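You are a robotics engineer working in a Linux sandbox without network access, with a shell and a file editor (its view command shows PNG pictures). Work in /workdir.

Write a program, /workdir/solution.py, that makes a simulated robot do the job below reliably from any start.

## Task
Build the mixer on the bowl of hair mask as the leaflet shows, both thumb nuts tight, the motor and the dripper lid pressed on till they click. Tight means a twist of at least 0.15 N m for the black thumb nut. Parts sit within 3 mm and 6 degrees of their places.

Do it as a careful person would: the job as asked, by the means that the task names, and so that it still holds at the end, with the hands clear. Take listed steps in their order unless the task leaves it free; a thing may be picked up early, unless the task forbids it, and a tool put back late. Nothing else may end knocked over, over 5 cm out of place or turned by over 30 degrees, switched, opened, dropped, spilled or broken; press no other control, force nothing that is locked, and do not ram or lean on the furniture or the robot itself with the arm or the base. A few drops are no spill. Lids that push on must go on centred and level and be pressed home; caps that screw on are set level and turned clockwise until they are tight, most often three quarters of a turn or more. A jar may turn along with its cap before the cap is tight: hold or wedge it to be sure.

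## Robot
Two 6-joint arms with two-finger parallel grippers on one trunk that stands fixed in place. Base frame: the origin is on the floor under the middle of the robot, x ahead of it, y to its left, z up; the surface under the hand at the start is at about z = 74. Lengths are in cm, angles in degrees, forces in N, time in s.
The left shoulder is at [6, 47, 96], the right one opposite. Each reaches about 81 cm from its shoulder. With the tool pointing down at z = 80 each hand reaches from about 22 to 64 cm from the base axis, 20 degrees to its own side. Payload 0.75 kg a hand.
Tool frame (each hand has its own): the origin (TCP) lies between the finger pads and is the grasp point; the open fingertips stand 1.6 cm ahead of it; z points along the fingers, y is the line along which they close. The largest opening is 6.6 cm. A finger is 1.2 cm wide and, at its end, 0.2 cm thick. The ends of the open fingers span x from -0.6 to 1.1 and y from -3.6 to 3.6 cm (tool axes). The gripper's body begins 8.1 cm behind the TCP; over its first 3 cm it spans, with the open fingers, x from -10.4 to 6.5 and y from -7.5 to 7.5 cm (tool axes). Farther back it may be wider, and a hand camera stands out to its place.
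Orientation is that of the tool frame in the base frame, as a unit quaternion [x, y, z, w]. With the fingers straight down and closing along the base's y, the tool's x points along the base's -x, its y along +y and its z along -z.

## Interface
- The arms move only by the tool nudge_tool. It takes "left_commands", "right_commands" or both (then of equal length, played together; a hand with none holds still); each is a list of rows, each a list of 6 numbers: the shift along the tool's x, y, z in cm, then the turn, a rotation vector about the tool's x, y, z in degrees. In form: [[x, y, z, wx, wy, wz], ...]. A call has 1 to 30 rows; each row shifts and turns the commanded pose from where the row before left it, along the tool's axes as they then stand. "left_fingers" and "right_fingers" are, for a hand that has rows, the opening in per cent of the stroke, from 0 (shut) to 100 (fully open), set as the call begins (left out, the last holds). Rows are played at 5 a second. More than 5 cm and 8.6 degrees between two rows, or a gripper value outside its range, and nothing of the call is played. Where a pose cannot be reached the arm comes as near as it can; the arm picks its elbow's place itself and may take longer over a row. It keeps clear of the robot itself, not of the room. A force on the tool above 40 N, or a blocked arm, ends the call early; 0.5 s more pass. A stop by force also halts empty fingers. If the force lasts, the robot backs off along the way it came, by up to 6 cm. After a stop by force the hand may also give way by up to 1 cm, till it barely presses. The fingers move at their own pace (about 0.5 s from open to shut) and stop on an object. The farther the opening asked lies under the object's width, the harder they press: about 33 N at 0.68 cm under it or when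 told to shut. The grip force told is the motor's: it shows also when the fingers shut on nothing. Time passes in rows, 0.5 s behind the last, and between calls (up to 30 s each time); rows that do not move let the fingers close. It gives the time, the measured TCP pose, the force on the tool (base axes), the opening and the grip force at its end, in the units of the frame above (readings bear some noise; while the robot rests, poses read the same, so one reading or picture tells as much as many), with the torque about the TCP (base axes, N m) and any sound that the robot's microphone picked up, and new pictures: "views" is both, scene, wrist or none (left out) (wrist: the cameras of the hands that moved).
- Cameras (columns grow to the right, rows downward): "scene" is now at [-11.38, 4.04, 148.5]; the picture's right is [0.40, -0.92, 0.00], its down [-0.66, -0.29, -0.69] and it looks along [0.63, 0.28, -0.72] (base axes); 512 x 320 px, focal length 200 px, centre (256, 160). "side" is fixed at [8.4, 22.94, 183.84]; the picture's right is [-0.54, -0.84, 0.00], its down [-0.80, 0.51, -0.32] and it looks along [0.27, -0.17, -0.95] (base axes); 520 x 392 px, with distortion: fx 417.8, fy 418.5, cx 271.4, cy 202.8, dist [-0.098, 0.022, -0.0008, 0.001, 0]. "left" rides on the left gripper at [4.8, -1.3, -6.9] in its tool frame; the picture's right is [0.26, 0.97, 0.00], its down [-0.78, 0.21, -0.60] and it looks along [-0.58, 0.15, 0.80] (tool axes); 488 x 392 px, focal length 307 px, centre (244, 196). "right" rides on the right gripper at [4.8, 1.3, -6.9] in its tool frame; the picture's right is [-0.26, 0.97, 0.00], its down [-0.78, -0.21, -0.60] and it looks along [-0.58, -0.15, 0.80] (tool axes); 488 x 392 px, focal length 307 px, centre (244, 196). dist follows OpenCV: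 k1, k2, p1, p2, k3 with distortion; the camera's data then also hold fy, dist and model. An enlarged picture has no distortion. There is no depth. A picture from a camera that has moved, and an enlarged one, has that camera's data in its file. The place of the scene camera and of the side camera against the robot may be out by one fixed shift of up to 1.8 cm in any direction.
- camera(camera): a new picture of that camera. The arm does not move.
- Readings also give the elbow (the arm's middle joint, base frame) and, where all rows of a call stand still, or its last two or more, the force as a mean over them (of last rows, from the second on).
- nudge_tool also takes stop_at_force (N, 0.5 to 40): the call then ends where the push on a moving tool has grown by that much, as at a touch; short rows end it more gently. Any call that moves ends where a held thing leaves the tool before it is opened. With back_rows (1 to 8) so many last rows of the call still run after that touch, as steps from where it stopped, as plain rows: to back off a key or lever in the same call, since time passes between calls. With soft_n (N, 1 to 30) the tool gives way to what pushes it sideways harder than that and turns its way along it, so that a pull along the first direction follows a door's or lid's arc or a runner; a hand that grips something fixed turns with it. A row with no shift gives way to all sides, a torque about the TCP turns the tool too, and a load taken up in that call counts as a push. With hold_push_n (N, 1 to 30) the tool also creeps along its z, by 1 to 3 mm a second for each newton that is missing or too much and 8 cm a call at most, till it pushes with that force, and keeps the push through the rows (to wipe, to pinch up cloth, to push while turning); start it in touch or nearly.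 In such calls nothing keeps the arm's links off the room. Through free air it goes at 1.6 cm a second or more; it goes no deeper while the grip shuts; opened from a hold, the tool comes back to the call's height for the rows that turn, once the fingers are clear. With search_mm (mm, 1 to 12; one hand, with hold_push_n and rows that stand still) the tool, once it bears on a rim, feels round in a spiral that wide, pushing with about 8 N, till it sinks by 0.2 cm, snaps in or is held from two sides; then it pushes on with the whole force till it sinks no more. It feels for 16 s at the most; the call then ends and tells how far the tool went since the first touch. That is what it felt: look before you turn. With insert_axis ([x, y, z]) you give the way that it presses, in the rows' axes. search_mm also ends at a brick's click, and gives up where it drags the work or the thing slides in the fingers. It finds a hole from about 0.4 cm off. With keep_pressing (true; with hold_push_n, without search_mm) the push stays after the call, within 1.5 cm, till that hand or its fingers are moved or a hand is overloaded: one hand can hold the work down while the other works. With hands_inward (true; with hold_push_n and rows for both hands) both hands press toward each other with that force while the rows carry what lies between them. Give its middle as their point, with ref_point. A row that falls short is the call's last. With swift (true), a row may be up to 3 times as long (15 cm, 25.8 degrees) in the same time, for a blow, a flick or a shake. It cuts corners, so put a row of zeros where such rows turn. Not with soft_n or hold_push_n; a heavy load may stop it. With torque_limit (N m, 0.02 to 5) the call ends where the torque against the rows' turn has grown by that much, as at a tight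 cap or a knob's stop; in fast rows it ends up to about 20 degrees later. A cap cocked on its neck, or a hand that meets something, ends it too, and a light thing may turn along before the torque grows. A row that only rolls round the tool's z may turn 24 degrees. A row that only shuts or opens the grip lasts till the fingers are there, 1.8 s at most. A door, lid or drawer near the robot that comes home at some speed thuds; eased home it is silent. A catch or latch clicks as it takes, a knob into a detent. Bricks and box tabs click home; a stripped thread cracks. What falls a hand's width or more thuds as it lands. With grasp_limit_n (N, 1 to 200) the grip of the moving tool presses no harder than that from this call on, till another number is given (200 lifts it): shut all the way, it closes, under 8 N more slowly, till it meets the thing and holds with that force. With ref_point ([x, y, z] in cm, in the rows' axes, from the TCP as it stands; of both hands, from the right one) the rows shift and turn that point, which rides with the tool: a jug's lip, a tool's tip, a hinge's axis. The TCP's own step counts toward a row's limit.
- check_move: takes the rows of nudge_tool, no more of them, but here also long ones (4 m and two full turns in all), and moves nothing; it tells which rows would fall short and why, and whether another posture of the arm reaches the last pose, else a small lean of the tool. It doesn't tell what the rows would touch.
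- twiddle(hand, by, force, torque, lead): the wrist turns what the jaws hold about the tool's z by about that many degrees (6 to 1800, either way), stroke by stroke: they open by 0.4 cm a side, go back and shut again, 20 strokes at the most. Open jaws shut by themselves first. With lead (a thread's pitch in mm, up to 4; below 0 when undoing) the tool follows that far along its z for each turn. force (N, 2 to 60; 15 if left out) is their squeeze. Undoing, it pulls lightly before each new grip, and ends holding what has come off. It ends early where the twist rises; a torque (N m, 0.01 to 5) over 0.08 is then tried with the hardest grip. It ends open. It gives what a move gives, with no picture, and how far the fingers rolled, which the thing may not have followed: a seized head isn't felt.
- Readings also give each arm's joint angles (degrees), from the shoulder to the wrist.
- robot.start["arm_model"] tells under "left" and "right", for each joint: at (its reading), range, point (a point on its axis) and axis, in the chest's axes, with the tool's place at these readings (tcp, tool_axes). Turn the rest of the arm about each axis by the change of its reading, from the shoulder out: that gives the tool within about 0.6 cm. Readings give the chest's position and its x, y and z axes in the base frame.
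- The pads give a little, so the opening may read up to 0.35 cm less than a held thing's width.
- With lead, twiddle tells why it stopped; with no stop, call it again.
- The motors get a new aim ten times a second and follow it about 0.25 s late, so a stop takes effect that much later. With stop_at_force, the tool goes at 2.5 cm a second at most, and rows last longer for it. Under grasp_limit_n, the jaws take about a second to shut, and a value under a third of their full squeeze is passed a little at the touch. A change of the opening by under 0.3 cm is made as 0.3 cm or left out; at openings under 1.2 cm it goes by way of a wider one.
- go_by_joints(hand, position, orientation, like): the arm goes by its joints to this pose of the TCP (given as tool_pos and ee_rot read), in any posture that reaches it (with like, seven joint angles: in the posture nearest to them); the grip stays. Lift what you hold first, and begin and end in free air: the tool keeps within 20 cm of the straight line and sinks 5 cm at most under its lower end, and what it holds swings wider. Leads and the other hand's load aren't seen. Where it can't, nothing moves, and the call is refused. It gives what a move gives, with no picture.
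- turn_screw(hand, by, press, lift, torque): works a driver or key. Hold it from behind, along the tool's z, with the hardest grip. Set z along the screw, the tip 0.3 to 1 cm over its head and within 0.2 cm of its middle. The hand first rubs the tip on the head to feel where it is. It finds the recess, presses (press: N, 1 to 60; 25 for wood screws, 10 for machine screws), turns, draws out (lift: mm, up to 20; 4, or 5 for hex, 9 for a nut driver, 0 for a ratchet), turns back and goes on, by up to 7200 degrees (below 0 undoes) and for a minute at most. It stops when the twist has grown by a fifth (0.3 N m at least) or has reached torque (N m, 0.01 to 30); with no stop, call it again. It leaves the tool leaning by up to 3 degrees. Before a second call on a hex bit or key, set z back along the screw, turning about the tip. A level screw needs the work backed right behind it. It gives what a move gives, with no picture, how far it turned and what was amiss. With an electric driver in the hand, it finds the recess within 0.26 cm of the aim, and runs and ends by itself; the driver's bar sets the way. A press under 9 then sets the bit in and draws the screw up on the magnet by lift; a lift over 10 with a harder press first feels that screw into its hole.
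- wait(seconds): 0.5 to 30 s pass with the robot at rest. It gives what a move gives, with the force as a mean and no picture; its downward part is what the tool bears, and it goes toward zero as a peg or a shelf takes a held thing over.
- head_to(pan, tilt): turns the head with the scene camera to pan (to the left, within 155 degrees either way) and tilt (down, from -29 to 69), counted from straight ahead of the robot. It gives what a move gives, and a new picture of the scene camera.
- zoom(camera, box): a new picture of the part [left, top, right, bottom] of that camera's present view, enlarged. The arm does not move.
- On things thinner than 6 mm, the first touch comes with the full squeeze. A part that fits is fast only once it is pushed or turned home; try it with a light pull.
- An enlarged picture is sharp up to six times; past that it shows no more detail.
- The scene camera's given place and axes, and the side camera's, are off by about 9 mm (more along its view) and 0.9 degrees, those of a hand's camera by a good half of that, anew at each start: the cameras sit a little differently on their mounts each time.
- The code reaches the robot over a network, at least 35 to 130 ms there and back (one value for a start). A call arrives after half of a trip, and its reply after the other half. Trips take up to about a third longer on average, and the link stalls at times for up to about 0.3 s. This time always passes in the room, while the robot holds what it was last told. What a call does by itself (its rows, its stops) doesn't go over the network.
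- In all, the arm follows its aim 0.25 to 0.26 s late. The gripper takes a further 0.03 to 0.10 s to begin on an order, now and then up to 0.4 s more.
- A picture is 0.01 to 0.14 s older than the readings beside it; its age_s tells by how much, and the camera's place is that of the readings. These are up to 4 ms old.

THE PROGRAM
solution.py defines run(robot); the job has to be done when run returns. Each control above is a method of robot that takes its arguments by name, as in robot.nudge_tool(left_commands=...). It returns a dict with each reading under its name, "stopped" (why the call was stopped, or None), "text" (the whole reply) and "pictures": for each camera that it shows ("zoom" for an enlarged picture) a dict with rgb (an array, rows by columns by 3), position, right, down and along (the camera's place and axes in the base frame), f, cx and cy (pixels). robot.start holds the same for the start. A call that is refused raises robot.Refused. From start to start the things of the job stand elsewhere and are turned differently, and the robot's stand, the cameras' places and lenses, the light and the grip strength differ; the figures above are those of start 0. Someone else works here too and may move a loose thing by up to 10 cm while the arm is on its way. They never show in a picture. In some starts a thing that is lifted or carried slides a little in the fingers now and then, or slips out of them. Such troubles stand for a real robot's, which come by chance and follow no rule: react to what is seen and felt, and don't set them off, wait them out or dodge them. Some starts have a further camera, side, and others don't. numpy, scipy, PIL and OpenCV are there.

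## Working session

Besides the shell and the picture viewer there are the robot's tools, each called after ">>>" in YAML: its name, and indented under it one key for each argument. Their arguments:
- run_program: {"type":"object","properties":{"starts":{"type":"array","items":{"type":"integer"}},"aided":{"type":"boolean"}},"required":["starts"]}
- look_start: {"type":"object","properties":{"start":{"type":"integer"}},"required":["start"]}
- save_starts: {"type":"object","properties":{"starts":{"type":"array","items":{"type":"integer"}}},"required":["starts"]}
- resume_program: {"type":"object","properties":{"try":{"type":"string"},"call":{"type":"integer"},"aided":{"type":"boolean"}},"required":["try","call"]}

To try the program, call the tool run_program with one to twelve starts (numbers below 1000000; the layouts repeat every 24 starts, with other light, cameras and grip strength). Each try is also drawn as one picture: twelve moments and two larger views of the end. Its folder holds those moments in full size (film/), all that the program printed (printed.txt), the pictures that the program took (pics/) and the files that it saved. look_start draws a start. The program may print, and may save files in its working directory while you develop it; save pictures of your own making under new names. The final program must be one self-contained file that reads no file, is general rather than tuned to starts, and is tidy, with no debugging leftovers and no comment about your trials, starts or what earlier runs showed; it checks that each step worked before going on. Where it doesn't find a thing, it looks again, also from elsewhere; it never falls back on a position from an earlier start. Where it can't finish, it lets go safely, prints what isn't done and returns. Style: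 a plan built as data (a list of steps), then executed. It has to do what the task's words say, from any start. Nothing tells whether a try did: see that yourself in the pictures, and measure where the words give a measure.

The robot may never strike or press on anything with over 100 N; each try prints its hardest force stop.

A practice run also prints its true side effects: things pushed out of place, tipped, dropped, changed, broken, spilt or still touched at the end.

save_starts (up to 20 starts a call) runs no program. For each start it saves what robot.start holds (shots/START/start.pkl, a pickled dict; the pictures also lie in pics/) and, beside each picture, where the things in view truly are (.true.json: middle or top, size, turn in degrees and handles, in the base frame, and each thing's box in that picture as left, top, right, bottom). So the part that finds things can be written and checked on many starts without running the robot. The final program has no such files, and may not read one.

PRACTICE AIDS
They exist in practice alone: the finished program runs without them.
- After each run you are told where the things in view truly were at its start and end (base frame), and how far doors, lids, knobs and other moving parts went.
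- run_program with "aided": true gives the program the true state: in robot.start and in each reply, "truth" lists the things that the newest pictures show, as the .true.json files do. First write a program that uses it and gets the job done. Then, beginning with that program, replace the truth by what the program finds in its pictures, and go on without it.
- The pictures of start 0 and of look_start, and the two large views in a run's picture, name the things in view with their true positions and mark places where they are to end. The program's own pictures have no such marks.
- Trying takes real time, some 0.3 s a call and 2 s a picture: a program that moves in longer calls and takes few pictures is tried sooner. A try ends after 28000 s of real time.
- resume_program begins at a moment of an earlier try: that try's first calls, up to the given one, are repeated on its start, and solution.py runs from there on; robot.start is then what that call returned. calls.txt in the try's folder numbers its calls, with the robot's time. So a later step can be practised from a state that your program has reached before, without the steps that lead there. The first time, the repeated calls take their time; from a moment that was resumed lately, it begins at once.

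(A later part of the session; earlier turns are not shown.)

```bash
cd /workdir && cat src/a_base.py src/c_parts.py src/f_arm.py
```

```text
from collections import Counter
from contextlib import contextmanager, suppress
from dataclasses import dataclass, field
from functools import cache
from itertools import islice, product

import cv2
import numpy as np
from scipy.spatial import ConvexHull, cKDTree
from scipy.spatial.transform import Rotation

cv2.setNumThreads(1)


class Mishap(Exception):
    """A step went wrong in a way that another try may mend."""


class Lost(Mishap):
    """A thing is not where it was thought to be."""

    def __init__(self, thing):
        super().__init__(f"the {thing.kind.name} is not where it was thought to be")
        self.thing = thing


# ---------------------------------------------------------------- frames (cm, degrees)

UP = np.array([0.0, 0.0, 1.0])
TABLE_Z = 74.0
BOARD_Z = 74.8


def turn(axis, degrees):
    """Rotation about x, y or z (0, 1, 2) as a 4 x 4 frame; an array of angles gives a stack."""
    angle = np.radians(degrees)
    frame = np.zeros(np.shape(angle) + (4, 4))
    i, j = (axis + 1) % 3, (axis + 2) % 3
    frame[..., axis, axis] = frame[..., 3, 3] = 1
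    frame[..., i, i] = frame[..., j, j] = np.cos(angle)
    frame[..., j, i] = np.sin(angle)
    frame[..., i, j] = -np.sin(angle)
    return frame


def shift(x=0.0, y=0.0, z=0.0):
    frame = np.eye(4)
    frame[:3, 3] = x, y, z
    return frame


def make_frame(rotation, position):
    frame = np.eye(4)
    frame[:3, :3], frame[:3, 3] = rotation, position
    return frame


def inverse(frame):
    return np.linalg.inv(frame)


def carry(frame, points):
    return np.asarray(points, float) @ frame[:3, :3].T + frame[:3, 3]


def unit(vectors):
    return vectors / np.maximum(np.linalg.norm(vectors, axis=-1, keepdims=True), 1e-12)


def length(vector):
    return float(np.linalg.norm(vector))


def cross(a, b):
    return a[..., [1, 2, 0]] * b[..., [2, 0, 1]] - a[..., [2, 0, 1]] * b[..., [1, 2, 0]]


def rotation_of(vector):
    return cv2.Rodrigues(np.radians(np.asarray(vector, float)))[0]


def vector_of(rotation):
    return Rotation.from_matrix(rotation).as_rotvec(degrees=True)


def turn_between(a, b):
    """The shortest rotation vector that takes direction a to direction b."""
    axis = cross(unit(a), unit(b))
    return unit(axis) * np.degrees(np.arctan2(length(axis), unit(a) @ unit(b)))


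def nudged(frame, step, pivot=None):
    """The frame shifted by step[:3] and turned by step[3:] about a pivot, all in outer axes."""
    pivot = frame[:3, 3] if pivot is None else pivot
    rotation = rotation_of(step[3:])
    return make_frame(rotation @ frame[:3, :3], rotation @ (frame[:3, 3] - pivot) + pivot + step[:3])


def difference(frame, other, point=(0, 0, 0)):
    """Shift of a body point and turn that lead from other to frame."""
    return np.r_[carry(frame, point) - carry(other, point), vector_of(frame[:3, :3] @ other[:3, :3].T)]


def tilt_of(frame):
    return float(np.degrees(np.arccos(np.clip(frame[2, 2], -1, 1))))


def yaw_of(frame):
    return float(np.degrees(np.arctan2(frame[1, 0] - frame[0, 1], frame[0, 0] + frame[1, 1])))


def wrap(degrees, period=360.0):
    return (degrees + period / 2) % period - period / 2


def levelled(frame):
    return shift(*frame[:3, 3]) @ turn(2, yaw_of(frame))


def cheapest(costs):
    return np.unravel_index(np.argmin(costs), np.shape(costs))


def ring(radius, count, phase=0.0):
    angles = np.radians(phase + np.arange(count) * 360 / count)
    return radius * np.c_[np.cos(angles), np.sin(angles)]


# ---------------------------------------------------------------- the parts and the hand


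@dataclass(eq=False)
class Kind:
    """A sort of part. Its z axis points up once it is fitted."""

    name: str
    shape: Shape
    bands: tuple = ()        # (radius, low, high) of the round stretches that the fingers may take, the best first
    handle: tuple = (0, 0)   # where the axis of those stretches lies
    period: float = 0.0      # the turn after which it looks the same; 0 for a plain turned part
    keyed: bool = False      # it has to be fitted at a given turn
    stands: bool = True      # it may be set down upright on the way
    heft: float = 0.0        # how much it matters to hold it near its middle
    finest: float = 70.0     # pixels to the centimetre, beyond which its facets show
    rests: tuple = (0,)      # the tilts at which it may lie
    face: tuple = ()         # the gap of the fingertips and the height at which they press it home
    lift: float = 3.0        # how far it has to go straight up when it is taken
    slender: bool = False    # it needs a long bite, and its tip in sight while it is fitted


def toothed(count, root, tip, height, colour):
    tooth = [(root, -0.12, 0), (tip, -0.051, 0), (tip, 0.051, 0), (root, 0.12, 0)]
    outline = np.vstack([carry(turn(2, 360 * k / count), tooth)[:, :2] for k in range(count)])
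    wheel = Lathe([(0.3, 0, 1), (tip, 0, 0), (tip, height, 0), (0.3, height, 0)], colour, outline=0)
    return wheel, Trace(outline, height, facing=1), Trace(outline, 0, facing=-1)


def post(x, y, foot, wide, shoulder, slim, top, colour, chamfer=0.1):
    return Lathe([(0, foot, 0), (wide, foot, 0.5), (wide, shoulder, 0.5), (slim, shoulder, 0.5), (slim, top - chamfer, 0.4),
                  (slim - chamfer, top, 1), (0, top, 0)], colour, shift(x, y))


SHAFTS = ((2.2, 0.0), (-2.2, 0.0))
STUDS = ((5.5, 0.4), (-5.5, 0.4))
DRIVE = (1.2, 3.72)
SPOUT = (0.0, -5.5)
WIRE = ((0.63, 0, 0.44), (1.93, 0, 0.82), (1.93, 0, 4.55), (0.3, 0, 5.98))

BOWL = Kind("bowl", Shape(
    Lathe([(0, 0, 0), (6.3, 0, 0.5), (7.8, 8.0, 1), (7.8, 8.6, 1), (7.8, 8.8, 0.2), (7.4, 8.8, 0.2), (6.4, 1.5, 0), (0, 1.5, 0)],
          "glass", outline=0),
    Lathe([(0, 1.5, 0), (6.4, 1.5, 0), (6.54, 2.13, 1), (0, 2.13, 0)], "mask", outline=0),
    *[Lathe([(0, 2.13, 0), (0.3, 2.13, 1), (0.3, 3.52, 2), (0.14, 3.72, 3), (0, 3.72, 0)], "steel", shift(x, y), 2) for x, y in SHAFTS]),
    period=180, keyed=True)
BEATER = Kind("beater", Shape(
    Lathe([(0, 0, 0), (0.63, 0, 1), (0.63, 2.55, 0.5), (0.3, 3.03, 0.3), (0.3, 10.27, 1), (0.17, 10.4, 2), (0, 10.4, 0)], "steel"),
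    *[rod(carry(turn(2, a), p), carry(turn(2, a), q), 0.095, "steel", 0.5) for a in (0, 90, 180, 270) for p, q in zip(WIRE, WIRE[1:])]),
    bands=((0.3, 6.4, 10.3),), period=90, stands=False, heft=0.05, rests=(0, 90, 101))
LID = Kind("lid", Shape(
    Lathe([(0, -1.27, 0), (7.3, -1.27, 0), (7.3, -0.45, 0), (8, -0.45, 0.5), (8, 0, 1), (0, 0, 0)], "cream"),
    *[Bore(x, y, 0, [(0.88, 0, 2), (0.79, 0.1, 2)]) for x, y in SHAFTS], Bore(*SPOUT, 0, [(0.82, 0, 2), (0.73, 0.1, 2)]),
    *[post(x, y, 0, 0.6, 2.83, 0.3, 4.13, "cream") for x, y in STUDS], post(*DRIVE, 0, 0.8, 0.9, 0.4, 3.24, "cream")),
    bands=((0.4, 0.9, 3.14),), handle=DRIVE, period=360, keyed=True)
BUSH = Kind("bush", Shape(
    Lathe([(0.323, 0, 0.5), (0.637, 0, 0.5), (0.757, 0.12, 0.5), (0.757, 0.49, 0.5), (1.1, 0.49, 1), (1.1, 1.4, 1), (0.323, 1.4, 1)], "grey")),
    bands=((1.1, 0.49, 1.4),), rests=(0, 49, 90, 180))
ORANGE = Kind("orange gear", Shape(
    *toothed(28, 2.02, 2.33, 0.7, "orange"), Lathe([(0.323, 0.7, 0), (0.9, 0.7, 1), (0.9, 1.6, 2), (0.323, 1.6, 2)], "orange", outline=2)),
    bands=((0.9, 0.7, 1.6), (2.33, 0, 0.7)), period=360 / 28, rests=(0, 24, 148, 180))
BLUE = Kind("blue gear", Shape(
    *toothed(20, 1.42, 1.73, 0.7, "blue"), Lathe([(0.423, 0.7, 0), (0.8, 0.7, 0.5), (0.8, 2.6, 1), (0.423, 2.6, 1)], "blue")),
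    bands=((0.8, 0.7, 2.6), (1.73, 0, 0.7)), period=360 / 20, rests=(0, 26, 112, 180))
COVER = Kind("cover", Shape(
    prism([(s * x, y) for s in (1, -1) for x, y in ((4.61, -3.0), (6.62, -1.21), (6.62, 2.39), (2.8, 6.42))], 0, 3.26, "green"),
    Lathe([(2.25, 3.26, 0.5), (2.585, 3.26, 0.5), (2.585, 4.8, 1), (2.25, 4.8, 1)], "green", shift(*DRIVE)),
    circle(*DRIVE, 3.26, 0.96), *[circle(x, y, 3.26, 0.36, 2) for x, y in STUDS]),
    bands=((2.585, 3.26, 4.8),), handle=DRIVE, period=360, keyed=True)
NUT = Kind("thumb nut", Shape(
    Lathe([(0.328, 0.1, 0.5), (0.44, 0, 0.5), (0.717, 0, 1), (0.717, 0.706, 0.5), (0.98, 0.706, 0.3), (1.08, 0.81, 0.7), (1.08, 2.0, 1),
           (0.328, 2.0, 1)], "black")),
    bands=((1.09, 0.81, 2.0), (0.717, 0, 0.7)), finest=50, rests=(0, 90, 180))
MOTOR = Kind("motor", Shape(
    Lathe([(0, 0.8, 0), (1.09, 0.8, 0), (1.09, 0, 0.7), (2.045, 0, 0.5), (2.2, 0.155, 0.7), (2.2, 6.21, 0), (0, 6.21, 0)], "cream"),
    Lathe([(0, 6.21, 0), (2.2, 6.21, 1), (2.2, 7.4, 1), (0, 7.4, 0)], "green"),
    Lathe([(0, 7.4, 0), (2.2, 7.4, 0), (2.2, 8.78, 0.3), (1.774, 9.4, 0.5), (0, 9.4, 0)], "cream"),
    Lathe([(0, 9.4, 0), (1.084, 9.4, 1), (1.084, 9.7, 0.7), (0, 9.8, 0)], "green")),
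    bands=((2.2, 0.2, 8.75),), heft=0.25, rests=(0, 90, 180), face=(3.2, 9.4))
DRIPPER = Kind("dripper", Shape(
    Lathe([(0.29, 0, 1), (0.545, 0, 0.5), (0.693, 0.15, 0.5), (0.693, 1.2, 0.7), (1.09, 1.2, 1), (1.9, 3.0, 0.5), (1.9, 6.2, 1),
           (1.6, 6.2, 1), (1.6, 3.1, 0), (0.29, 1.3, 0)], "yellow")),
    bands=((1.9, 3.0, 6.2), (0.693, 0.15, 1.2)), stands=False, heft=0.05, rests=(0, 66, 90, 180))
CAP = Kind("dripper lid", Shape(
    Lathe([(0.282, 0, 1), (1.46, 0, 1), (1.55, 0.12, 0), (1.55, 0.5, 0), (2.0, 0.5, 1), (2.0, 1.5, 1), (0.485, 1.5, 1.5), (0.282, 1.3, 1.5)], "white")),
    bands=((2.0, 0.5, 1.5),), rests=(0, 24, 180), face=(2.2, 1.5))
PIN = Kind("drip pin", Shape(
    Lathe([(0, 0, 0), (0.08, 0, 0.5), (0.25, 0.55, 0), (0.25, 5.52, 0), (0, 5.52, 0)], "steel"),
    Lathe([(0, 5.52, 0), (0.75, 5.52, 1), (0.75, 7.04, 0.7), (0.6, 7.2, 0.7), (0, 7.2, 0)], "red")),
    bands=((0.75, 5.52, 7.05), (0.25, 1.2, 5.5)), stands=False, rests=(0, 86), lift=6.5, slender=True)
PLANK = box((-13.5, 13.5), (-15.5, 15.5), (0, 0.8), "wood")
PEG_BOARD = Kind("board with pegs", Shape(PLANK, *[rod((x, -11, 0.8), (x, -11, 2.8), 0.28, "wood", 6) for x in (2, 9.5)]), period=360, keyed=True)
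HOLDER_BOARD = Kind("board with holders", Shape(
    PLANK, box((-10.6, -7.4), (9.4, 12.6), (0.8, 2.2), "wood", 3), box((4.9, 7.1), (9.9, 12.1), (0.8, 6.6), "wood", 3)), period=360, keyed=True)
LEAFLET = Kind("leaflet", Shape(*[Block([(x, y, z) for y in (-21, 21) for x, z in ((0, 0), (13.5, 26.5), (back, 0))], "white", weight)
                                  for back, weight in ((0.3, 1), (13.5, 0))]), period=90, keyed=True)
BOARDS = (HOLDER_BOARD, PEG_BOARD)
PIN_IN_HOLDER = shift(6, 11, 1.1)
STEADY = (*BOARDS, LEAFLET, BOWL)   # these stand flat on the table
STOCK = (*BOARDS, LEAFLET, BOWL, LID, COVER, MOTOR, DRIPPER, ORANGE, ORANGE, BLUE, PIN, CAP, NUT, NUT, BUSH, BUSH, BEATER, BEATER)

TIP = 1.64
PAD = np.array([0.3, 0.0, 0.7])
STROKE = 6.6
FINGER = ((TIP, -0.155, 0.837, 0.0, 0.156), (-3.0, -1.83, 1.75, 0.47, 2.21), (-4.4, -2.3, 2.1, 0.6, 3.1), (-8.1, -2.0, 2.6, 0.6, 3.4))
PALM = (((-2.3, 2.7), (-7.5, 7.5), (-10.6, -8.1)), ((2.7, 6.5), (-2.6, 2.6), (-9.6, -6.5)),
        ((-10.4, -2.3), (-2.4, 2.4), (-14.5, -9.0)), ((-3.2, 3.2), (-3.6, 3.6), (-22.0, -10.6)))


def finger_blocks(gap, sections, grown=0.0):
    return [Block([(x, side * (gap / 2 + y), z + grown) for z, x0, x1, y0, y1 in sections
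                   for x in (x0 - grown, x1 + grown) for y in (y0, y1 + grown)], "black") for side in (1, -1)]


@cache
def hand_shape(gap):
    """The hand with its fingers at a gap, a little larger than life."""
    return Shape(*finger_blocks(gap, FINGER[:2], 0.04), *finger_blocks(gap, FINGER[1:], 0.1), *[box(*sides, "black") for sides in PALM])


@cache
def fingertips(gap):
    """The front parts of the fingers, with only the edges that are really there."""
    blocks = finger_blocks(gap, FINGER[:2])
    for block in blocks:
        real = block.ends[:, :, 2].max(1) > 0
        block.ends, block.faces = block.ends[real], block.faces[real]
    return Shape(*blocks)


def fill(low, high, radius):
    """Middles of a row of balls that just fills a stretch."""
    inner = max(high - low - 2 * radius, 0)
    return (low + high) / 2 + np.linspace(-inner / 2, inner / 2, int(np.ceil(inner / (1.5 * radius))) + 1)


@cache
def hand_balls(gap):
    """Rows of x, y, z and radius that fill the hand."""
    balls, z = [], TIP - 0.1
    while z > -8:
        x0, x1, y0, y1 = (np.interp(-z, [-row[0] for row in FINGER], [row[k] for row in FINGER]) for k in range(1, 5))
        radius = (y1 - y0) / 2
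        balls += [(x, side * (gap / 2 + y0 + radius), z, radius) for x in fill(x0, x1, radius) for side in (1, -1)]
        z -= 1.6 * radius
    for sides in PALM:
        radius = min(high - low for low, high in sides) / 2
        balls += [(*middle, 1.1 * radius) for middle in product(*[fill(low, high, radius) for low, high in sides])]
    return np.array(balls)


# ---------------------------------------------------------------- an arm

LOWEST = np.array([-100.0, -60.0, 20.0, -168.0, 12.0, -168.0])
HIGHEST = np.array([150.0, 69.6, 150.0, 168.0, 123.0, 168.0])
FRICTION = np.array([0.135, 0.2, 0.15, 0.15, 0.16, 0.135])   # degrees by which each joint trails its aim
BINDING = np.array([0, 0.53, 0.53, 0, 0, 0])                 # and so much more for each degree that it sags
SAG = np.array([[0, 0.0097, 0, 0, 0, 0],                     # degrees to the centimetre of lever: of the elbow,
                [0, 0.0097, 0.0075, 0, 0, 0],                # the wrist
                [0, 0.0097, 0.0075, 0.044, 0.02, 0]])        # and the hand
STIFFNESS = np.array([43.0, 265.0, 227.0, 10.4, 37.0, 10.4])   # N m to the radian
FLANGE = shift(20) @ turn(1, 90)
UPPER_ARM = np.hypot(6, 30)
REACH = 58.0   # from the shoulder to the wrist, with the elbow not quite straight
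STILL = [0.0] * 6


def linkage(mirror, joints):
    """Frames of the six joints and of the tool, for one posture or a stack of them."""
    q = np.moveaxis(joints, -1, 0)
    waist = shift(6, -47 * mirror, 96) @ turn(2, mirror * q[0])
    shoulder = waist @ turn(1, q[1])
    elbow = shoulder @ shift(6, 0, 30) @ turn(1, q[2] - 90)
    forearm = elbow @ shift(30) @ turn(0, mirror * q[3])
    wrist = forearm @ turn(1, q[4])
    roll = wrist @ turn(0, mirror * q[5])
    return waist, shoulder, elbow, forearm, wrist, roll, roll @ FLANGE


def postures(mirror, tools):
    """Joint angles that give the tool frames. Where a frame is too far, the elbow comes out straight."""
    x, y, z = np.moveaxis(tools[..., :3, 3] - 20 * tools[..., :3, 2] - (6, -47 * mirror, 96), -1, 0)
    heading, span = np.degrees(np.arctan2(y, x)), np.sqrt(x * x + y * y + z * z)
    lift = np.degrees(np.arccos(np.clip((UPPER_ARM ** 2 + span ** 2 - 900) / (2 * UPPER_ARM * span), -1, 1)))
    fold = np.degrees(np.arccos(np.clip((UPPER_ARM ** 2 + 900 - span ** 2) / (60 * UPPER_ARM), -1, 1)))
    kink = np.degrees(np.arctan2(6, 30))
    shoulder, elbow = np.degrees(np.arctan2(np.hypot(x, y), z)) - lift - kink, 180 - fold + kink
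    rest = turn(1, 90 - shoulder - elbow) @ turn(2, -heading) @ tools @ turn(1, -90)
    forearm, roll = np.arctan2(rest[..., 1, 0], -rest[..., 2, 0]), np.arctan2(rest[..., 0, 1], rest[..., 0, 2])
    wrist = np.arccos(np.clip(rest[..., 0, 0], -1, 1))
    return np.stack([mirror * heading, shoulder, elbow, *np.degrees([mirror * forearm, wrist, mirror * roll])], -1)


def strain(joints):
    """How awkward each posture is; infinite beyond the joints' ranges or with the wrist at the trunk."""
    waist, shoulder, elbow = np.radians(np.moveaxis(joints[..., :3], -1, 0))
    wrist_x = 6 + np.cos(waist) * (6 * np.cos(shoulder) + 30 * np.sin(shoulder) + 30 * np.sin(shoulder + elbow))
    room = np.minimum(joints - LOWEST, HIGHEST - joints) / (20, 10, 25, 25, 22, 25)
    room = np.concatenate([room, (wrist_x[..., None] - 22.5) / 5], -1)
    cost = 2 * (np.maximum(1 - room, 0) ** 2).sum(-1) + (joints[..., 3] / 120) ** 2 + (joints[..., 5] / 400) ** 2
    return np.where(room.min(-1) > 0, cost, np.inf)


def overhang(joints):
    """How far the hand stands out to the side of the forearm, from 0 to 1. The more it does, the less true the readings are."""
    return abs(np.sin(np.radians(joints[3])) * np.sin(np.radians(joints[4]))) ** 3


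def camera_frame(picture):
    u, _, v = np.linalg.svd(np.array([picture["right"], picture["down"], picture["along"]], float).T)
    return make_frame(u @ v, picture["position"])


class Arm(Node):
    """An arm as the node of its true tool frame: its six unknowns are the errors of its joints' readings."""

    def __init__(self, robot, belief, side):
        self.robot, self.side, self.mirror = robot, side, 1 if side == "right" else -1
        self.belief, self.slot, self.errors = belief, belief.enrol(self), np.zeros(6)
        belief.reset(self, np.diag([1.0, 1.2, 1.2, 2.5, 2.0, 3.0]) ** 2)
        self.foot = shift(6, -47 * self.mirror, 96)
        self.parent = Node(belief, None, self.foot, doubt(0.2, 0.2))
        self.note(robot.start)
        self.aim, self.droop, self.load = self.joints.copy(), np.zeros(6), None
        self.adrift, self.heard, self.mate = True, "", None
        self.lens = inverse(linkage(self.mirror, self.joints)[-1]) @ camera_frame(robot.start["pictures"][side])
        self.camera = Node(belief, self, self.lens, doubt(0.4, 0.45))

    # where it is

    def note(self, reply):
        tool = make_frame(Rotation.from_quat(reply[self.side + "_ee_rot"]).as_matrix(), reply[self.side + "_tool_pos"])
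        self.joints, self.gap = postures(self.mirror, tool), float(reply[self.side + "_finger_gap"])
        self.reply = reply

    def note_picture(self, picture):
        self.joints = postures(self.mirror, camera_frame(picture) @ inverse(self.lens))

    def correct(self, change):
        self.errors = self.errors + change

    def links(self, joints):
        stand = self.parent.local @ inverse(self.foot)
        return [stand @ frame for frame in linkage(self.mirror, joints + self.errors)]

    def tool_at(self, joints):
        return self.links(joints)[-1]

    def solve(self, tools):
        return postures(self.mirror, self.foot @ inverse(self.parent.local) @ tools) - self.errors

    @property
    def frame(self):
        return self.tool_at(self.joints)

    @property
    def body(self):
        return hand_shape(round(self.gap, 1)), self.frame

    def hinges(self, joints):
        """The axes of the joints, and a point on each."""
        links = np.array(self.links(joints)[:6])
        return links[np.arange(6), :3, [2, 1, 1, 0, 1, 0]] * np.where([1, 0, 0, 1, 0, 1], self.mirror, 1)[:, None], links[:, :3, 3]

    def own_motion(self, pivot):
        axes, points = self.hinges(self.joints)
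        return np.vstack([np.radians(cross(axes, pivot - points)).T, axes.T])

    def limb_balls(self, joints):
        """Balls along the upper arm and the forearm."""
        _, shoulder, elbow, wrist = (frame[..., None, :3, 3] for frame in self.links(joints)[:4])
        share = np.linspace(0, 1, 7)[:, None]
        middles = np.concatenate([shoulder + share * (elbow - shoulder), elbow + share * (wrist - elbow)], -2)
        return np.concatenate([middles, np.full(middles.shape[:-1] + (1,), 4.5)], -1)

    def raised(self, joints, height):
        """The posture with the tool so much higher, drawn in as far as the reach asks."""
        tool = shift(z=height) @ self.tool_at(joints)
        wrist = carry(tool, (0, 0, -20)) - self.foot[:3, 3]
        spare = np.sqrt(max(REACH ** 2 - wrist[2] ** 2, 1)) / length(wrist[:2])
        return self.solve(shift(*wrist[:2] * min(spare - 1, 0)) @ tool) if height else joints

    # how it moves

    def call(self, control, **arguments):
        reply = getattr(self.robot, control)(**arguments)
        self.heard += "".join(line for line in reply["text"].splitlines() if line.startswith("heard"))
        self.note(reply)
        self.mate.note(reply)
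        return reply

    def lead(self, joints, way=0.0):
        """The aim that brings the arm to rest in a posture, against its weight and the friction of joints that turn some way."""
        axes, points = self.hinges(joints)
        masses = np.array([points[2], points[4], carry(self.tool_at(joints), (0, 0, -10))])
        sag = (SAG * cross(axes, masses[:, None] - points)[..., 2]).sum(0)
        return joints + self.droop + sag + way * (FRICTION + BINDING * np.abs(sag))

    def rows(self, aims, pace):
        """Rows that lead the commanded pose through the aims, joint by joint in step."""
        corners = np.vstack([self.aim, aims])
        fine = np.vstack([np.linspace(a, b, 20, endpoint=False) for a, b in zip(corners, corners[1:])] + [corners[-1]])
        tools = linkage(self.mirror, fine)[-1]
        steps = inverse(tools[:-1]) @ tools[1:]
        effort = np.maximum.reduce([np.linalg.norm(steps[:, :3, 3], axis=1) / 3.5, np.linalg.norm(vector_of(steps[:, :3, :3]), axis=1) / 6.5,
                                    np.abs(np.diff(fine, axis=0)).max(1) / 12]) / pace
        done = np.r_[0, np.cumsum(effort + 1e-9)]
        share = np.linspace(0, 1, int(np.ceil(1.25 * done[-1])) + 1)[1:]
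        marks = (share - 0.25 * np.sin(2 * np.pi * share) / (2 * np.pi)) * done[-1]
        stops = np.array([np.interp(marks, done, column) for column in fine.T]).T
        tools = linkage(self.mirror, np.vstack([self.aim, stops]))[-1]
        steps = inverse(tools[:-1]) @ tools[1:]
        return np.c_[steps[:, :3, 3], vector_of(steps[:, :3, :3])].tolist()

    def play(self, rows, gap=None, **options):
        """Sends rows. Returns why they were cut short, if they were."""
        if gap is not None:
            options[self.side + "_fingers"] = float(np.clip(100 * gap / STROKE, 0, 100))
        for first in range(0, len(rows), 30):
            self.call("nudge_tool", **{self.side + "_commands": rows[first:first + 30]}, **options)
            if self.reply["stopped"]:
                return self.reply["stopped"]
        return None

    def send(self, aims, pace=1.0, rest=0, **options):
        stopped = self.play(self.rows(aims, pace) + [STILL] * rest, **options)
        self.aim = self.joints if stopped else np.array(aims[-1])
        self.adrift = self.adrift or bool(stopped)
        return stopped

    def follow(self, path, pace=1.0, rest=1, free=True, **options):
        """Goes through postures, with each joint's aim set ahead. In free air it learns what droop is left."""
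        start = at = self.joints
        aims, way = [np.clip(self.aim, self.lead(at, -1.0), self.lead(at, 1.0))], np.zeros(6)
        for joints in path:
            moving = np.abs(joints - at) > 0.04
            way = np.where(moving, np.sign(joints - at), way)
            if len(aims) == 1:
                aims.append(np.where(moving, self.lead(at, 0.8 * way), aims[0]))
            aims.append(np.where(moving, self.lead(joints, way), aims[-1]))
            at = np.where(moving, joints, at)
        stopped = self.send(aims[1:], pace, rest, **options)
        if not stopped and np.abs(at - self.joints).max() > 8:
            self.adrift, stopped = True, "fell short"
        if free and not stopped:
            miss = np.clip(at - self.joints, -0.6, 0.6)
            self.droop += np.where(np.abs(self.joints - start) > 0.1, 0.3, 0.25) * np.abs(way) * miss
        return stopped

    def line(self, goal, step=1.0):
        """Postures along the straight way from where the tool is to a goal frame."""
        start = self.frame
        way = difference(goal, start)
        count = int(max(length(way[:3]) / step, length(way[3:]) / 5)) + 1
        return self.solve(np.array([nudged(start, way * k / count) for k in range(1, count + 1)]))

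    def glide(self, goal, pace=0.5, **options):
        return self.follow(self.line(goal), pace, **options)

    def settle(self, goal, point=(0, 0, 0), within=0.05, tries=3):
        """Corrects the pose until a point of the tool is over its place."""
        droop = self.droop.copy()
        for attempt in range(tries):
            miss = difference(goal, self.frame, point)
            if length(miss[:2]) < within and abs(miss[2]) < 3 * within and length(miss[3:]) < 16 * within:
                break
            self.glide(goal)
            if length(difference(goal, self.frame, point)[:3]) > (1.2 if attempt else 2.0):
                self.droop = droop
                self.relax()
                raise Mishap(f"the {self.side} hand is held up")

    def press(self, goal, way, force, point):
        """Aims at a goal, and so far beyond it that a blocked tool pushes along way with the force (N)."""
        joints = self.solve(goal)
        onward = self.solve(shift(*way) @ goal) - joints
        torque = np.degrees(self.own_motion(carry(self.frame, point))[:3].T) @ way * force / 100
        return self.send([self.lead(joints, np.sign(onward) * (np.abs(onward) > 0.1)) + np.degrees(torque / STIFFNESS)], 0.25, 1)

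    def roll(self, degrees, step=24.0, rest=0, **options):
        """Turns the hand about its own axis, clockwise for positive degrees."""
        count = int(np.ceil(abs(degrees) / step))
        stopped = self.play([STILL] * ("gap" in options) + [[0, 0, 0, 0, 0, degrees / count]] * count + [STILL] * rest, **options)
        self.aim = self.joints if stopped else self.aim + np.r_[0, 0, 0, 0, 0, self.mirror * degrees]
        self.adrift = self.adrift or bool(stopped)
        return stopped

    @property
    def rolled(self):
        return self.mirror * self.joints[5]

    def relax(self):
        return self.send([self.lead(self.joints)], 0.5)

    def anchor(self):
        """After a stop the commanded pose is not known exactly: sets it anew. For free air only."""
        if self.adrift:
            tool = linkage(self.mirror, self.joints)[-1]
            self.aim, self.adrift = self.joints, False
            with suppress(self.robot.Refused):
                self.call("go_by_joints", hand=self.side, position=tool[:3, 3].tolist(), like=np.insert(self.joints, 2, 0).tolist(),
                          orientation=Rotation.from_matrix(tool[:3, :3]).as_quat().tolist())

    @property
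    def push(self):
        """The upward force on the tool."""
        return self.reply[self.side + "_force"][2]

    @property
    def twist(self):
        """The torque against a clockwise turn of a hand that points down."""
        return self.reply[self.side + "_ft_torque"][2]

    def fingers(self, gap, **options):
        return self.play([STILL] * 3, gap, **options)
```

```bash
cd /workdir && cat src/j_hands.py src/m_job.py; cat /tmp/t3.py
```

```text
# ---------------------------------------------------------------- taking, passing and setting down

MEETING_POINTS = ((32, -6, 102), (36, -12, 100), (28, 0, 106), (36, -4, 110))


def unspun(thing, like):
    """The thing's frame, turned about its own axis to lie like another frame, unless its turn matters."""
    return thing.frame if thing.kind.keyed else thing.frame @ turn(2, yaw_of(inverse(thing.frame) @ like))


def close_on(arm, thing, width):
    arm.fingers(0)
    if not width - 0.55 < arm.gap < width + 0.12:
        withdraw(arm, opening(width))
        thing.loosen(0.5, 8)
        raise Mishap(f"the fingers did not get the {thing.kind.name}")
    take_on(arm, thing, width)


def take_on(arm, thing, width, centred=True):
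    """Notes that a thing rides with the hand from now on. The pads centre a round stretch."""
    local = inverse(arm.frame) @ thing.frame
    handle = carry(local, (*thing.kind.handle, 0))
    between = handle + local[:3, 2] * ((PAD - handle) @ local[:3, 2])
    thing.attach(arm, shift(0, -between[1] * centred) @ local, np.zeros((6, 6)))
    arm.load, arm.width = thing, width
    thing.stir(0.12, 3.0)


def check_load(bench, arm):
    """Makes sure that the hand still has its part, and finds how it lies there."""
    thing = arm.load
    if arm.gap < 0.2:
        let_go(arm, STROKE)
        raise Lost(thing)
    if not any(bench.look(arm, part) for part in [thing, *bench.kin(thing)]):
        raise Mishap(f"the {thing.kind.name} can't be made out in the hand")


def let_go(arm, gap=None, parent=None):
    """Opens the fingers; the thing stays where it is."""
    thing, frame = arm.load, arm.load.frame
    arm.fingers(opening(arm.width) if gap is None else gap)
    arm.load = None
    thing.attach(parent, frame if parent is None else inverse(parent.frame) @ frame, doubt(0.15, 3.0))


def reach_for(bench, arm, thing, hold, width):
    """Brings the open fingers round a thing."""
    planned = thing.frame

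    def goal(back=0.0):
        return unspun(thing, planned) @ inverse(hold) @ shift(z=-back)

    bench.park(arm.mate)
    bench.travel(arm, arm.solve(goal(BACK)), opening(width))
    if not bench.look(arm, thing):
        raise Lost(thing)
    postures = arm.solve(np.array([goal(1.8), goal()]))
    moved = length(difference(thing.frame, planned, thing.kind.shape.centre)[:3])
    if moved > 1.5 or np.isinf(strain(postures)).any() or bench.clearance(arm, postures, without=[thing]).min() < 0:
        raise Mishap(f"the {thing.kind.name} lies otherwise than it seemed")
    arm.glide(goal(1.8))
    arm.settle(goal(1.5), within=0.08)
    arm.glide(goal(), 0.3, free=False)


def withdraw(arm, gap):
    arm.fingers(gap)
    arm.glide(arm.frame @ shift(z=-BACK), 0.4, free=False)


def pick(bench, arm, thing, hold, width, lift):
    thing.failed_grips.append(thing.frame @ inverse(hold))
    reach_for(bench, arm, thing, hold, width)
    close_on(arm, thing, width)
    thing.failed_grips.pop()
    arm.glide(shift(z=lift) @ arm.frame, 0.4, free=False)
    check_load(bench, arm)


def stage(bench, arm, frame):
    """Sets the held part down."""
    thing = arm.load
    bench.park(arm.mate)
    bench.travel(arm, arm.solve(shift(z=LIFT) @ frame @ inverse(thing.local)))
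    check_load(bench, arm)
    tool = frame @ inverse(thing.local)
    arm.settle(shift(z=0.7) @ tool, within=0.1)
    arm.glide(shift(z=-0.15) @ tool, 0.2, free=False)
    let_go(arm)
    thing.attach(None, frame, doubt((0.3, 0.3, 0.05), (1.0, 1.0, 5.0)))
    arm.glide(arm.frame @ shift(z=-BACK), free=False)


def put_down(bench, arm):
    """Lays a part on a free place, if possible in a way in which it rests, and takes it as missing."""
    thing, kind = arm.load, arm.load.kind
    bench.look(arm, thing)
    rests = np.concatenate([frames[::1 + len(frames) // 12] for frames in resting_frames(kind)[not kind.stands:]])
    rests = rests[:, None] @ SPINS[:1 if kind.keyed else None]
    bottom = min(carry(frame, shape.hull)[:, 2].min() for shape, frame in (thing.body, arm.body))
    hanging = SPINS[:, None] @ shift(*-thing.centre[:2], 0.4 - bottom) @ thing.frame
    frames = np.concatenate([rests.reshape(-1, 1, 4, 4), hanging])
    extra = np.r_[np.degrees(np.arccos(np.clip(rests[..., 2, 2], -1, 1))).ravel() / 60, np.full(len(hanging), 20)]
    radius = 0.7 * kind.shape.radius
    spots = free_spots(bench, thing, Kind("room", Shape(rod((0, 0, 0), UP, radius, None))), 6)
    costs = [reach_costs(bench, arm, thing, thing.local @ inverse(frames), np.full(len(frames), arm.width), spot, LIFT)[:, 0] + extra + rank / 2
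             for rank, spot in enumerate(spots)]
    if not spots or np.isinf(np.min(costs)):
        raise Mishap(f"there is no place to lay the {kind.name} down")
    spot, way = cheapest(costs)
    tool = spots[spot] @ frames[way, 0] @ inverse(thing.local)
    bench.park(arm.mate)
    bench.travel(arm, arm.solve(shift(z=LIFT) @ tool))
    planned = carry(tool @ thing.local, kind.shape.hull)[:, 2].min()
    bench.look(arm, thing)
    arm.glide(shift(z=max(planned - carry(tool @ thing.local, kind.shape.hull)[:, 2].min(), 0)) @ tool, 0.2, free=False)
    let_go(arm)
    thing.missing = True
    arm.glide(arm.frame @ shift(z=-BACK), free=False)


def lift_nearer(bench, thing, arm, hold, width):
    """Takes a part with a rough grip, and lays it on a free place."""
    thing.failed_grips.append(thing.frame @ inverse(hold))
    reach_for(bench, arm, thing, hold, width)
    arm.fingers(0)
    if arm.gap > 0.1:
        take_on(arm, thing, width, False)
        thing.stir(0.3, 8.0)
        arm.glide(shift(z=LIFT) @ arm.frame, 0.4, free=False)
        put_down(bench, arm)
    else:
        withdraw(arm, opening(width))
        thing.missing = True
    search(bench, thing)


def meeting(bench, giver, options):
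    """Postures in which the two hands can meet, for the first of the taker's holds that allows it."""
    taker, thing = giver.mate, giver.load
    turns = np.array([turn(2, heading) @ turn(1, 180 - tilt) @ turn(2, roll) for tilt in (15, 40, 65, 90, 115)
                      for heading in giver.mirror * np.arange(30, 151, 30) for roll in range(0, 360, 30)])
    tools = np.concatenate([shift(*(point - carry(frame @ thing.local, thing.kind.shape.centre))) @ frame[None]
                            for point in MEETING_POINTS for frame in turns])
    for hold, width in options:
        others = tools @ thing.local @ inverse(hold)
        mine, theirs = giver.solve(np.array([tools, tools @ shift(z=-5)])), taker.solve(np.array([others, others @ shift(z=-5)]))
        facing = np.maximum(0.5 - taker.mirror * others[:, 1, 2], 0) + np.maximum(0.5 - giver.mirror * tools[:, 1, 2], 0)
        cost = strain(mine).max(0) + strain(theirs).max(0) + 3 * facing
        cost += (np.abs(mine[0] - mine[1]).max(1) / 25) ** 2 + (np.abs(theirs[0] - theirs[1]).max(1) / 25) ** 2
        for k in np.argsort(cost)[:30]:
            balls = np.vstack([spread_balls(tools[k], hand_balls(STROKE)), spread_balls(others[k] @ shift(z=-5), hand_balls(STROKE))])
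            if cost[k] < 4 and room_for(balls, bench.bodies(), 3.0) > 2.5:
                return mine[0, k], hold, width
    raise Mishap(f"the hands find no way to pass the {thing.kind.name}")


def hand_over(bench, giver, options):
    taker, thing = giver.mate, giver.load
    joints, hold, width = meeting(bench, giver, options)
    bench.travel(giver, joints)
    planned = thing.frame

    def goal(back=0.0):
        return unspun(thing, planned) @ inverse(hold) @ shift(z=-back)

    bench.travel(taker, taker.solve(goal(5)), width + AJAR)
    check_load(bench, giver)
    for back in (2.5, 1.2):
        bench.measure(taker.camera, bench.snap(taker, [thing]), thing)
        taker.glide(goal(back))
    taker.settle(goal(1.2), within=0.06)
    taker.glide(goal(), 0.3, free=False)
    close_on(taker, thing, width)
    giver.load = None
    giver.fingers(giver.width + AJAR)
    giver.glide(giver.frame @ shift(z=-5), 0.3, free=False)
    check_load(bench, taker)
    bench.park(giver)


# ---------------------------------------------------------------- the job


def stud_strain(bench, frame):
    """How awkward it is to turn the nuts, were the bowl at this frame."""
    tools = np.array([[frame @ shift(*xy, z) @ turn(1, 180) for z in (15, 19.5)] for xy in STUDS])
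    return np.min([strain(arm.solve(tools) * (1, 1, 1, 1, 1, 0)).max(1) for arm in bench.arms], 0).max()


def draw_bowl_near(bench, step):
    """Where the hands can't get straight over the nuts, draws the bowl nearer by its rim."""
    bowl = bench.bowl
    for _ in range(3):
        if stud_strain(bench, bowl.frame) < 0.4:
            return
        bench.inspect(bench.left, bowl)
        others = [t.body for t in bench.things if t.root is not bowl]
        wall = np.array([(*xy, z, 0.3) for radius, z in ((6.1, 0.4), (6.5, 2.5), (7, 5), (7.5, 8.5)) for xy in ring(radius, 48)])
        options = []
        for way in (shift(x, y) for x in np.arange(-20, 0.1, 1.0) for y in np.arange(-10, 14.1, 1.0)):
            if (way @ bowl.frame)[0, 3] > 37 and stud_strain(bench, shift(0.7, -0.7) @ way @ bowl.frame) < 0.3:
                sweep = np.array([shift(*share * way[:3, 3]) @ bowl.frame for share in (0.25, 0.5, 0.75, 1)])
                room = room_for(spread_balls(sweep, wall), others, 2.0).min()
                options += [(length(way[:3, 3]) - 1.5 * room, way)] * bool(room > 0.3)
        if not options:
            raise Mishap("there is no room to draw the bowl nearer")
        way = min(options, key=lambda option: option[0])[1]
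        side = turn(2, np.degrees(np.arctan2(way[1, 3], way[0, 3])) - yaw_of(bowl.frame)) @ shift(7.5, 0, 8.4)
        holds = inverse(np.array([side @ turn(1, 180 + lean) @ turn(2, np.array([90, -90])) for lean in (6, 13, 20)]))
        onward = reach_costs(bench, bench.left, bowl, holds, np.full(3, 1.2), way @ bowl.frame, 1.0)
        arm, hold, width = easiest(bench, bowl, Grips(holds, np.full(3, 1.2), np.array([0, 0.4, 1.0])), onward)
        reach_for(bench, arm, bowl, hold, width)
        arm.fingers(0)
        start = arm.frame
        arm.glide(way @ start, 0.12, free=False)
        bowl.local = shift(*(arm.frame - start)[:2, 3]) @ bowl.local
        bowl.loosen((0.5, 0.5, 0.01), (0.01, 0.01, 8))
        arm.relax()
        withdraw(arm, opening(width))
        bench.inspect(arm, bowl, 2)
    if stud_strain(bench, bowl.frame) >= 0.4:
        raise Mishap("the bowl stays too far away")


def put_away(bench, arm):
    """Frees a hand. The drip pin would roll, so it goes back into its holder where that can be done."""
    thing, board = arm.load, bench.boards[0]
    if thing.kind is PIN:
        step = Step("drip pin put away", None, seats=(PIN_IN_HOLDER,), entry=5.6, slides=3.3)
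        with suppress(Mishap):
            check_load(bench, arm)
            move, seat = Ways(bench, thing, step, board).next_move(arm)
            if move == "fit":
                with Descent(bench, arm, step, board, seat) as descent:
                    lay(descent)
                thing.attach(None, thing.frame, doubt(0.3, 2.0))
                return
    if arm.load:
        put_down(bench, arm)
    else:
        lose(bench, thing)


def hook_nearer(bench, thing):
    """Puts the drip pin into the hole of a part that no hand gets at, and slides the part to a better place."""
    pin, corners = bench.all(PIN)[0], carry(thing.frame, thing.kind.shape.hull)
    seat = inverse(thing.frame) @ shift(*thing.centre[:2], corners[:, 2].min() + 0.5)
    with bring(bench, pin, Step("hook", None, seats=(seat,), entry=np.ptp(corners[:, 2]) - 0.5, slant=70), thing) as descent:
        arm = descent.arm
        way = slide_way(bench, arm, thing, descent.tool(0))
        descent.line_up()
        descent.feel_down()
        start = arm.frame
        arm.glide(way @ start, 0.15, free=False)
        thing.local = shift(*(arm.frame - start)[:2, 3]) @ thing.local
        thing.stir(0.3, 20.0)
    put_away(bench, arm)


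def fetch_nearer(bench, thing):
    """Gets a part that no good grip reaches to where the hands have more choice."""
    holed = thing.kind in (NUT, BUSH, ORANGE, BLUE, CAP, DRIPPER) and abs(wrap(tilt_of(thing.frame), 180)) < 12
    try:
        grip = rough_grip(bench, thing)
    except Mishap:
        if not holed:
            raise
        grip = None
    if holed and (grip is None or len(thing.failed_grips) % 3 == 2):
        hook_nearer(bench, thing)
    else:
        lift_nearer(bench, thing, *grip)


def bring(bench, thing, step, base):
    """Takes a part from where it lies to the hand that can fit it. Gives the descent that is left to do."""
    if thing.missing:
        search(bench, thing)
    ways = None
    for _ in range(8):
        arm = next((arm for arm in bench.arms if arm.load), None)
        if arm is None:
            arm = bench.left if thing.centre[1] > 3 else bench.right
            bench.park(arm.mate)
            if thing.parent is None:
                identify(bench, arm, thing)
            else:
                bench.inspect(arm, thing, 2)
            lift = max(thing.kind.lift, step.entry + 0.5 if thing.parent else 0)
            ways = Ways(bench, thing, step, base)
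            grip = ways.first_grip(lift)
            if grip is None:
                fetch_nearer(bench, thing)
                continue
            arm, hold, width = grip
            pick(bench, arm, thing, hold, width, lift)
        ways = ways or Ways(bench, thing, step, base)
        move, target = ways.next_move(arm)
        if move == "fit":
            return Descent(bench, arm, step, base, target)
        {"stage": stage, "pass": hand_over}[move](bench, arm, target)
    raise Mishap(f"the {thing.kind.name} does not get to its place")


def mount(bench, step):
    """Fetches a part and puts it on its seat."""
    spare = [thing for thing in bench.all(step.kind) if thing not in bench.fitted.values()]
    thing = min(spare, key=lambda t: (t.parent is None, t.missing, t.tries, length(t.centre - bench.bowl.centre)))
    thing.tries += 1
    if not any(arm.load for arm in bench.arms):
        bench.park(bench.right)
        bench.inspect(bench.left, bench.fitted[step.base])
    with bring(bench, thing, step, bench.fitted[step.base]) as descent:
        thing.seat = descent.seat
        step.finish(descent)
    check_seat(bench, descent.arm, thing, step.proud)
    bench.fitted[step.name] = thing
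    if step.kind is LID and thing.seat[0, 0] < 0:
        bench.fitted["beater 1"], bench.fitted["beater 2"] = bench.fitted["beater 2"], bench.fitted["beater 1"]


@dataclass
class Step:
    name: str
    action: object
    base: str = "bowl"    # the fitted part that carries the new one, or that the step works on
    kind: Kind = None
    seats: tuple = ()     # the new part's frame in its base's; either one where there are two
    entry: float = 0.0    # how far above its seat it first may touch
    finish: object = lay
    proud: float = 0.0    # how far above its seat it may stay for now
    slant: float = 110    # the greatest angle between the hand and the part's axis
    guide: str = ""       # the shaft that it slides down on
    slides: float = 0.0   # from how far above its seat it slides home by itself
    tries: int = 8
    vital: bool = True    # the work can't go on without it


PLAN = [
    Step("survey of the bench", survey, tries=3),
    Step("bowl within reach", draw_bowl_near, tries=1, vital=False),
    *[Step(f"beater {n}", mount, "bowl", BEATER, (shift(*xy, 1.3),), 2.5) for n, xy in enumerate(SHAFTS, 1)],
    Step("bowl within reach, with the beaters out of its way", draw_bowl_near, tries=3, vital=False),
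    Step("lid", mount, "bowl", LID, (shift(z=9.3), shift(z=9.3) @ turn(2, 180)), 3.8),
    *[Step(f"bush {n}", mount, "lid", BUSH, (shift(*xy, -0.49),), 3.0, guide=f"beater {n}") for n, xy in enumerate(SHAFTS, 1)],
    *[Step(f"orange gear {n}", mount, "lid", ORANGE, (shift(*xy, 0.91),), 1.6, guide=f"beater {n}") for n, xy in enumerate(SHAFTS, 1)],
    Step("blue gear", mount, "lid", BLUE, (shift(*DRIVE, 0.9),), 2.4),
    Step("cover", mount, "lid", COVER, (shift(),), 4.2, proud=0.1),
    Step("thumb nut 1", mount, "lid", NUT, (shift(*STUDS[0], 3.26),), 0.9, start_nut, THREAD, 5),
    Step("thumb nut 1 tight", tighten_nut, "thumb nut 1", tries=4),
    Step("thumb nut 2", mount, "lid", NUT, (shift(*STUDS[1], 3.26),), 0.9, start_nut, THREAD, 5),
    Step("thumb nut 2 tight", tighten_nut, "thumb nut 2", tries=4),
    Step("thumb nut 1 still tight", tighten_nut, "thumb nut 1", tries=3, vital=False),
    Step("lid square on the bowl", square_lid, "cover", tries=2, vital=False),
    Step("motor", mount, "cover", MOTOR, (shift(*DRIVE, 3.26),), 1.6, snap_on, 0.2, 50),
    Step("motor clicked", press_home, "motor", tries=2, vital=False),
    Step("dripper", mount, "lid", DRIPPER, (shift(*SPOUT, -1.2),), 1.2),
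    Step("dripper lid", mount, "dripper", CAP, (shift(z=5.7),), 0.5, snap_on, 0.2, 50),
    Step("dripper lid clicked", press_home, "dripper lid", tries=2, vital=False),
    Step("drip pin", mount, "dripper lid", PIN, (shift(z=1.5 - 5.52),), 5.6, slant=95, slides=3.3),
    Step("lid still square", square_lid, "motor", tries=2, vital=False),
]


def take_back(bench, thing):
    """Counts a part as not fitted any more."""
    for name in [name for name, fitted in bench.fitted.items() if fitted is thing is not bench.bowl]:
        del bench.fitted[name]
        bench.done.discard(name)


def lose(bench, thing):
    """Gives a thing up as missing, unless fitted parts ride on it that would hide it. A clicked lid goes with its dripper."""
    capped = [cap for cap in bench.all(CAP) if cap.clicked and cap in bench.fitted.values()]
    thing = thing.parent if thing in capped else thing
    if all(t.parent is not thing or t.kind is BEATER or t in capped for t in bench.fitted.values()):
        for rider in bench.things:
            if rider.parent is thing and rider not in bench.fitted.values():
                lose(bench, rider)
        fallen = shift(z=TABLE_Z - carry(thing.frame, thing.kind.shape.hull)[:, 2].min()) @ thing.frame
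        thing.false_places.append(fallen[:2, 3])
        thing.attach(None, fallen, doubt(1.0, 10.0))
        thing.missing = True
        take_back(bench, thing)


def back_off(bench, arm):
    """Takes a hand out of a tight place, upward or backward."""
    for _ in range(2):
        ways = np.array([arm.joints, arm.raised(arm.joints, 4), arm.solve(arm.frame @ shift(z=-4))])
        halves = bench.clearance(arm, (ways + arm.joints) / 2, limit=1.5)
        room = np.where(np.isfinite(strain(ways)), bench.clearance(arm, ways, limit=1.5) + halves, -np.inf)
        if room.argmax():
            arm.follow([ways[room.argmax()]], 0.3, free=False)


def recover(bench, mishap, start_anew):
    """Gets the hands clear after a mishap, and finds again what was lost."""
    for arm in sorted(bench.arms, key=lambda arm: bool(arm.load)):
        thing = arm.load
        if thing:
            arm.fingers(0)
            if arm.gap < 0.2:
                let_go(arm, opening(arm.width))
                lose(bench, thing)
        back_off(bench, arm)
    for arm in bench.arms:
        if arm.load and start_anew:
            with suppress(Mishap):
                put_away(bench, arm)
    lost = mishap.thing if isinstance(mishap, Lost) and mishap.thing.parent not in bench.arms else None
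    if lost and lost.root is not bench.bowl:
        lose(bench, lost)
    if lost or start_anew or any(thing.missing for thing in bench.things):
        view = overlook(bench)
        if not follow_bowl(bench, view) and lost and not lost.missing:
            lose(bench, lost)
        review(bench, bench.head, view)
    if bench.bowl.missing:
        search(bench, bench.bowl)


def execute(bench, plan):
    """Works through the plan, always at the first step that isn't done. Gives the names of the steps that failed."""
    setbacks, passed_over = Counter(), []
    while todo := [step for step in plan if step.name not in bench.done and step.name not in passed_over]:
        step = todo[0]
        try:
            for arm in bench.arms:
                if arm.load and arm.load.kind is not step.kind:
                    put_away(bench, arm)
            step.action(bench, step)
            bench.done.add(step.name)
        except (Mishap, bench.robot.Refused) as mishap:
            print(f"{step.name}: {mishap}")
            setbacks[step.name] += 1
            with suppress(Mishap, bench.robot.Refused):
                recover(bench, mishap, setbacks[step.name] % 3 == 0)
            if setbacks[step.name] >= step.tries:
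                if step.vital:
                    break
                passed_over.append(step.name)
        for dripper in bench.all(DRIPPER):
            if tilt_of(dripper.local) > 7:
                take_back(bench, dripper)
    return [step.name for step in plan if step.name not in bench.done]


def run(robot):
    bench = Bench(robot)
    undone = execute(bench, PLAN)
    for arm in bench.arms:
        with suppress(Mishap, robot.Refused):
            if arm.load:
                put_away(bench, arm)
            bench.park(arm)
    print("Not done: " + ", ".join(undone) if undone else "The mixer is built.")
import sys; sys.path.insert(0,'/workdir/tools')
from replay import *
g=grips_of(PIN)
for k in range(len(g.width)):
    h=g.holds[k,0]
    if 50<abs(pitch(h))<100 and g.width[k]>1: print(k,pitch(h),'head centre in tool',carry(h,(0,0,6.3)),'cost %.2f'%g.cost[k])
for s in (49,53,84,40,76,81,82,83,86,87,56):
    b=restore('/workdir/runs/053_start%d/ck/dripper lid clicked.pkl'%s); pin=b.all(PIN)[0]; st=[x for x in PLAN if x.name=='drip pin'][0]
    w=Ways(b,pin,st,b.fitted['dripper lid']); arm,h,wd=w.first_grip(6.5); t=pin.frame@inverse(h)
    print(s,arm.side,pitch(h),carry(h,(0,0,6.3)),'dir',t[:3,2],arm.solve(t).round())
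```

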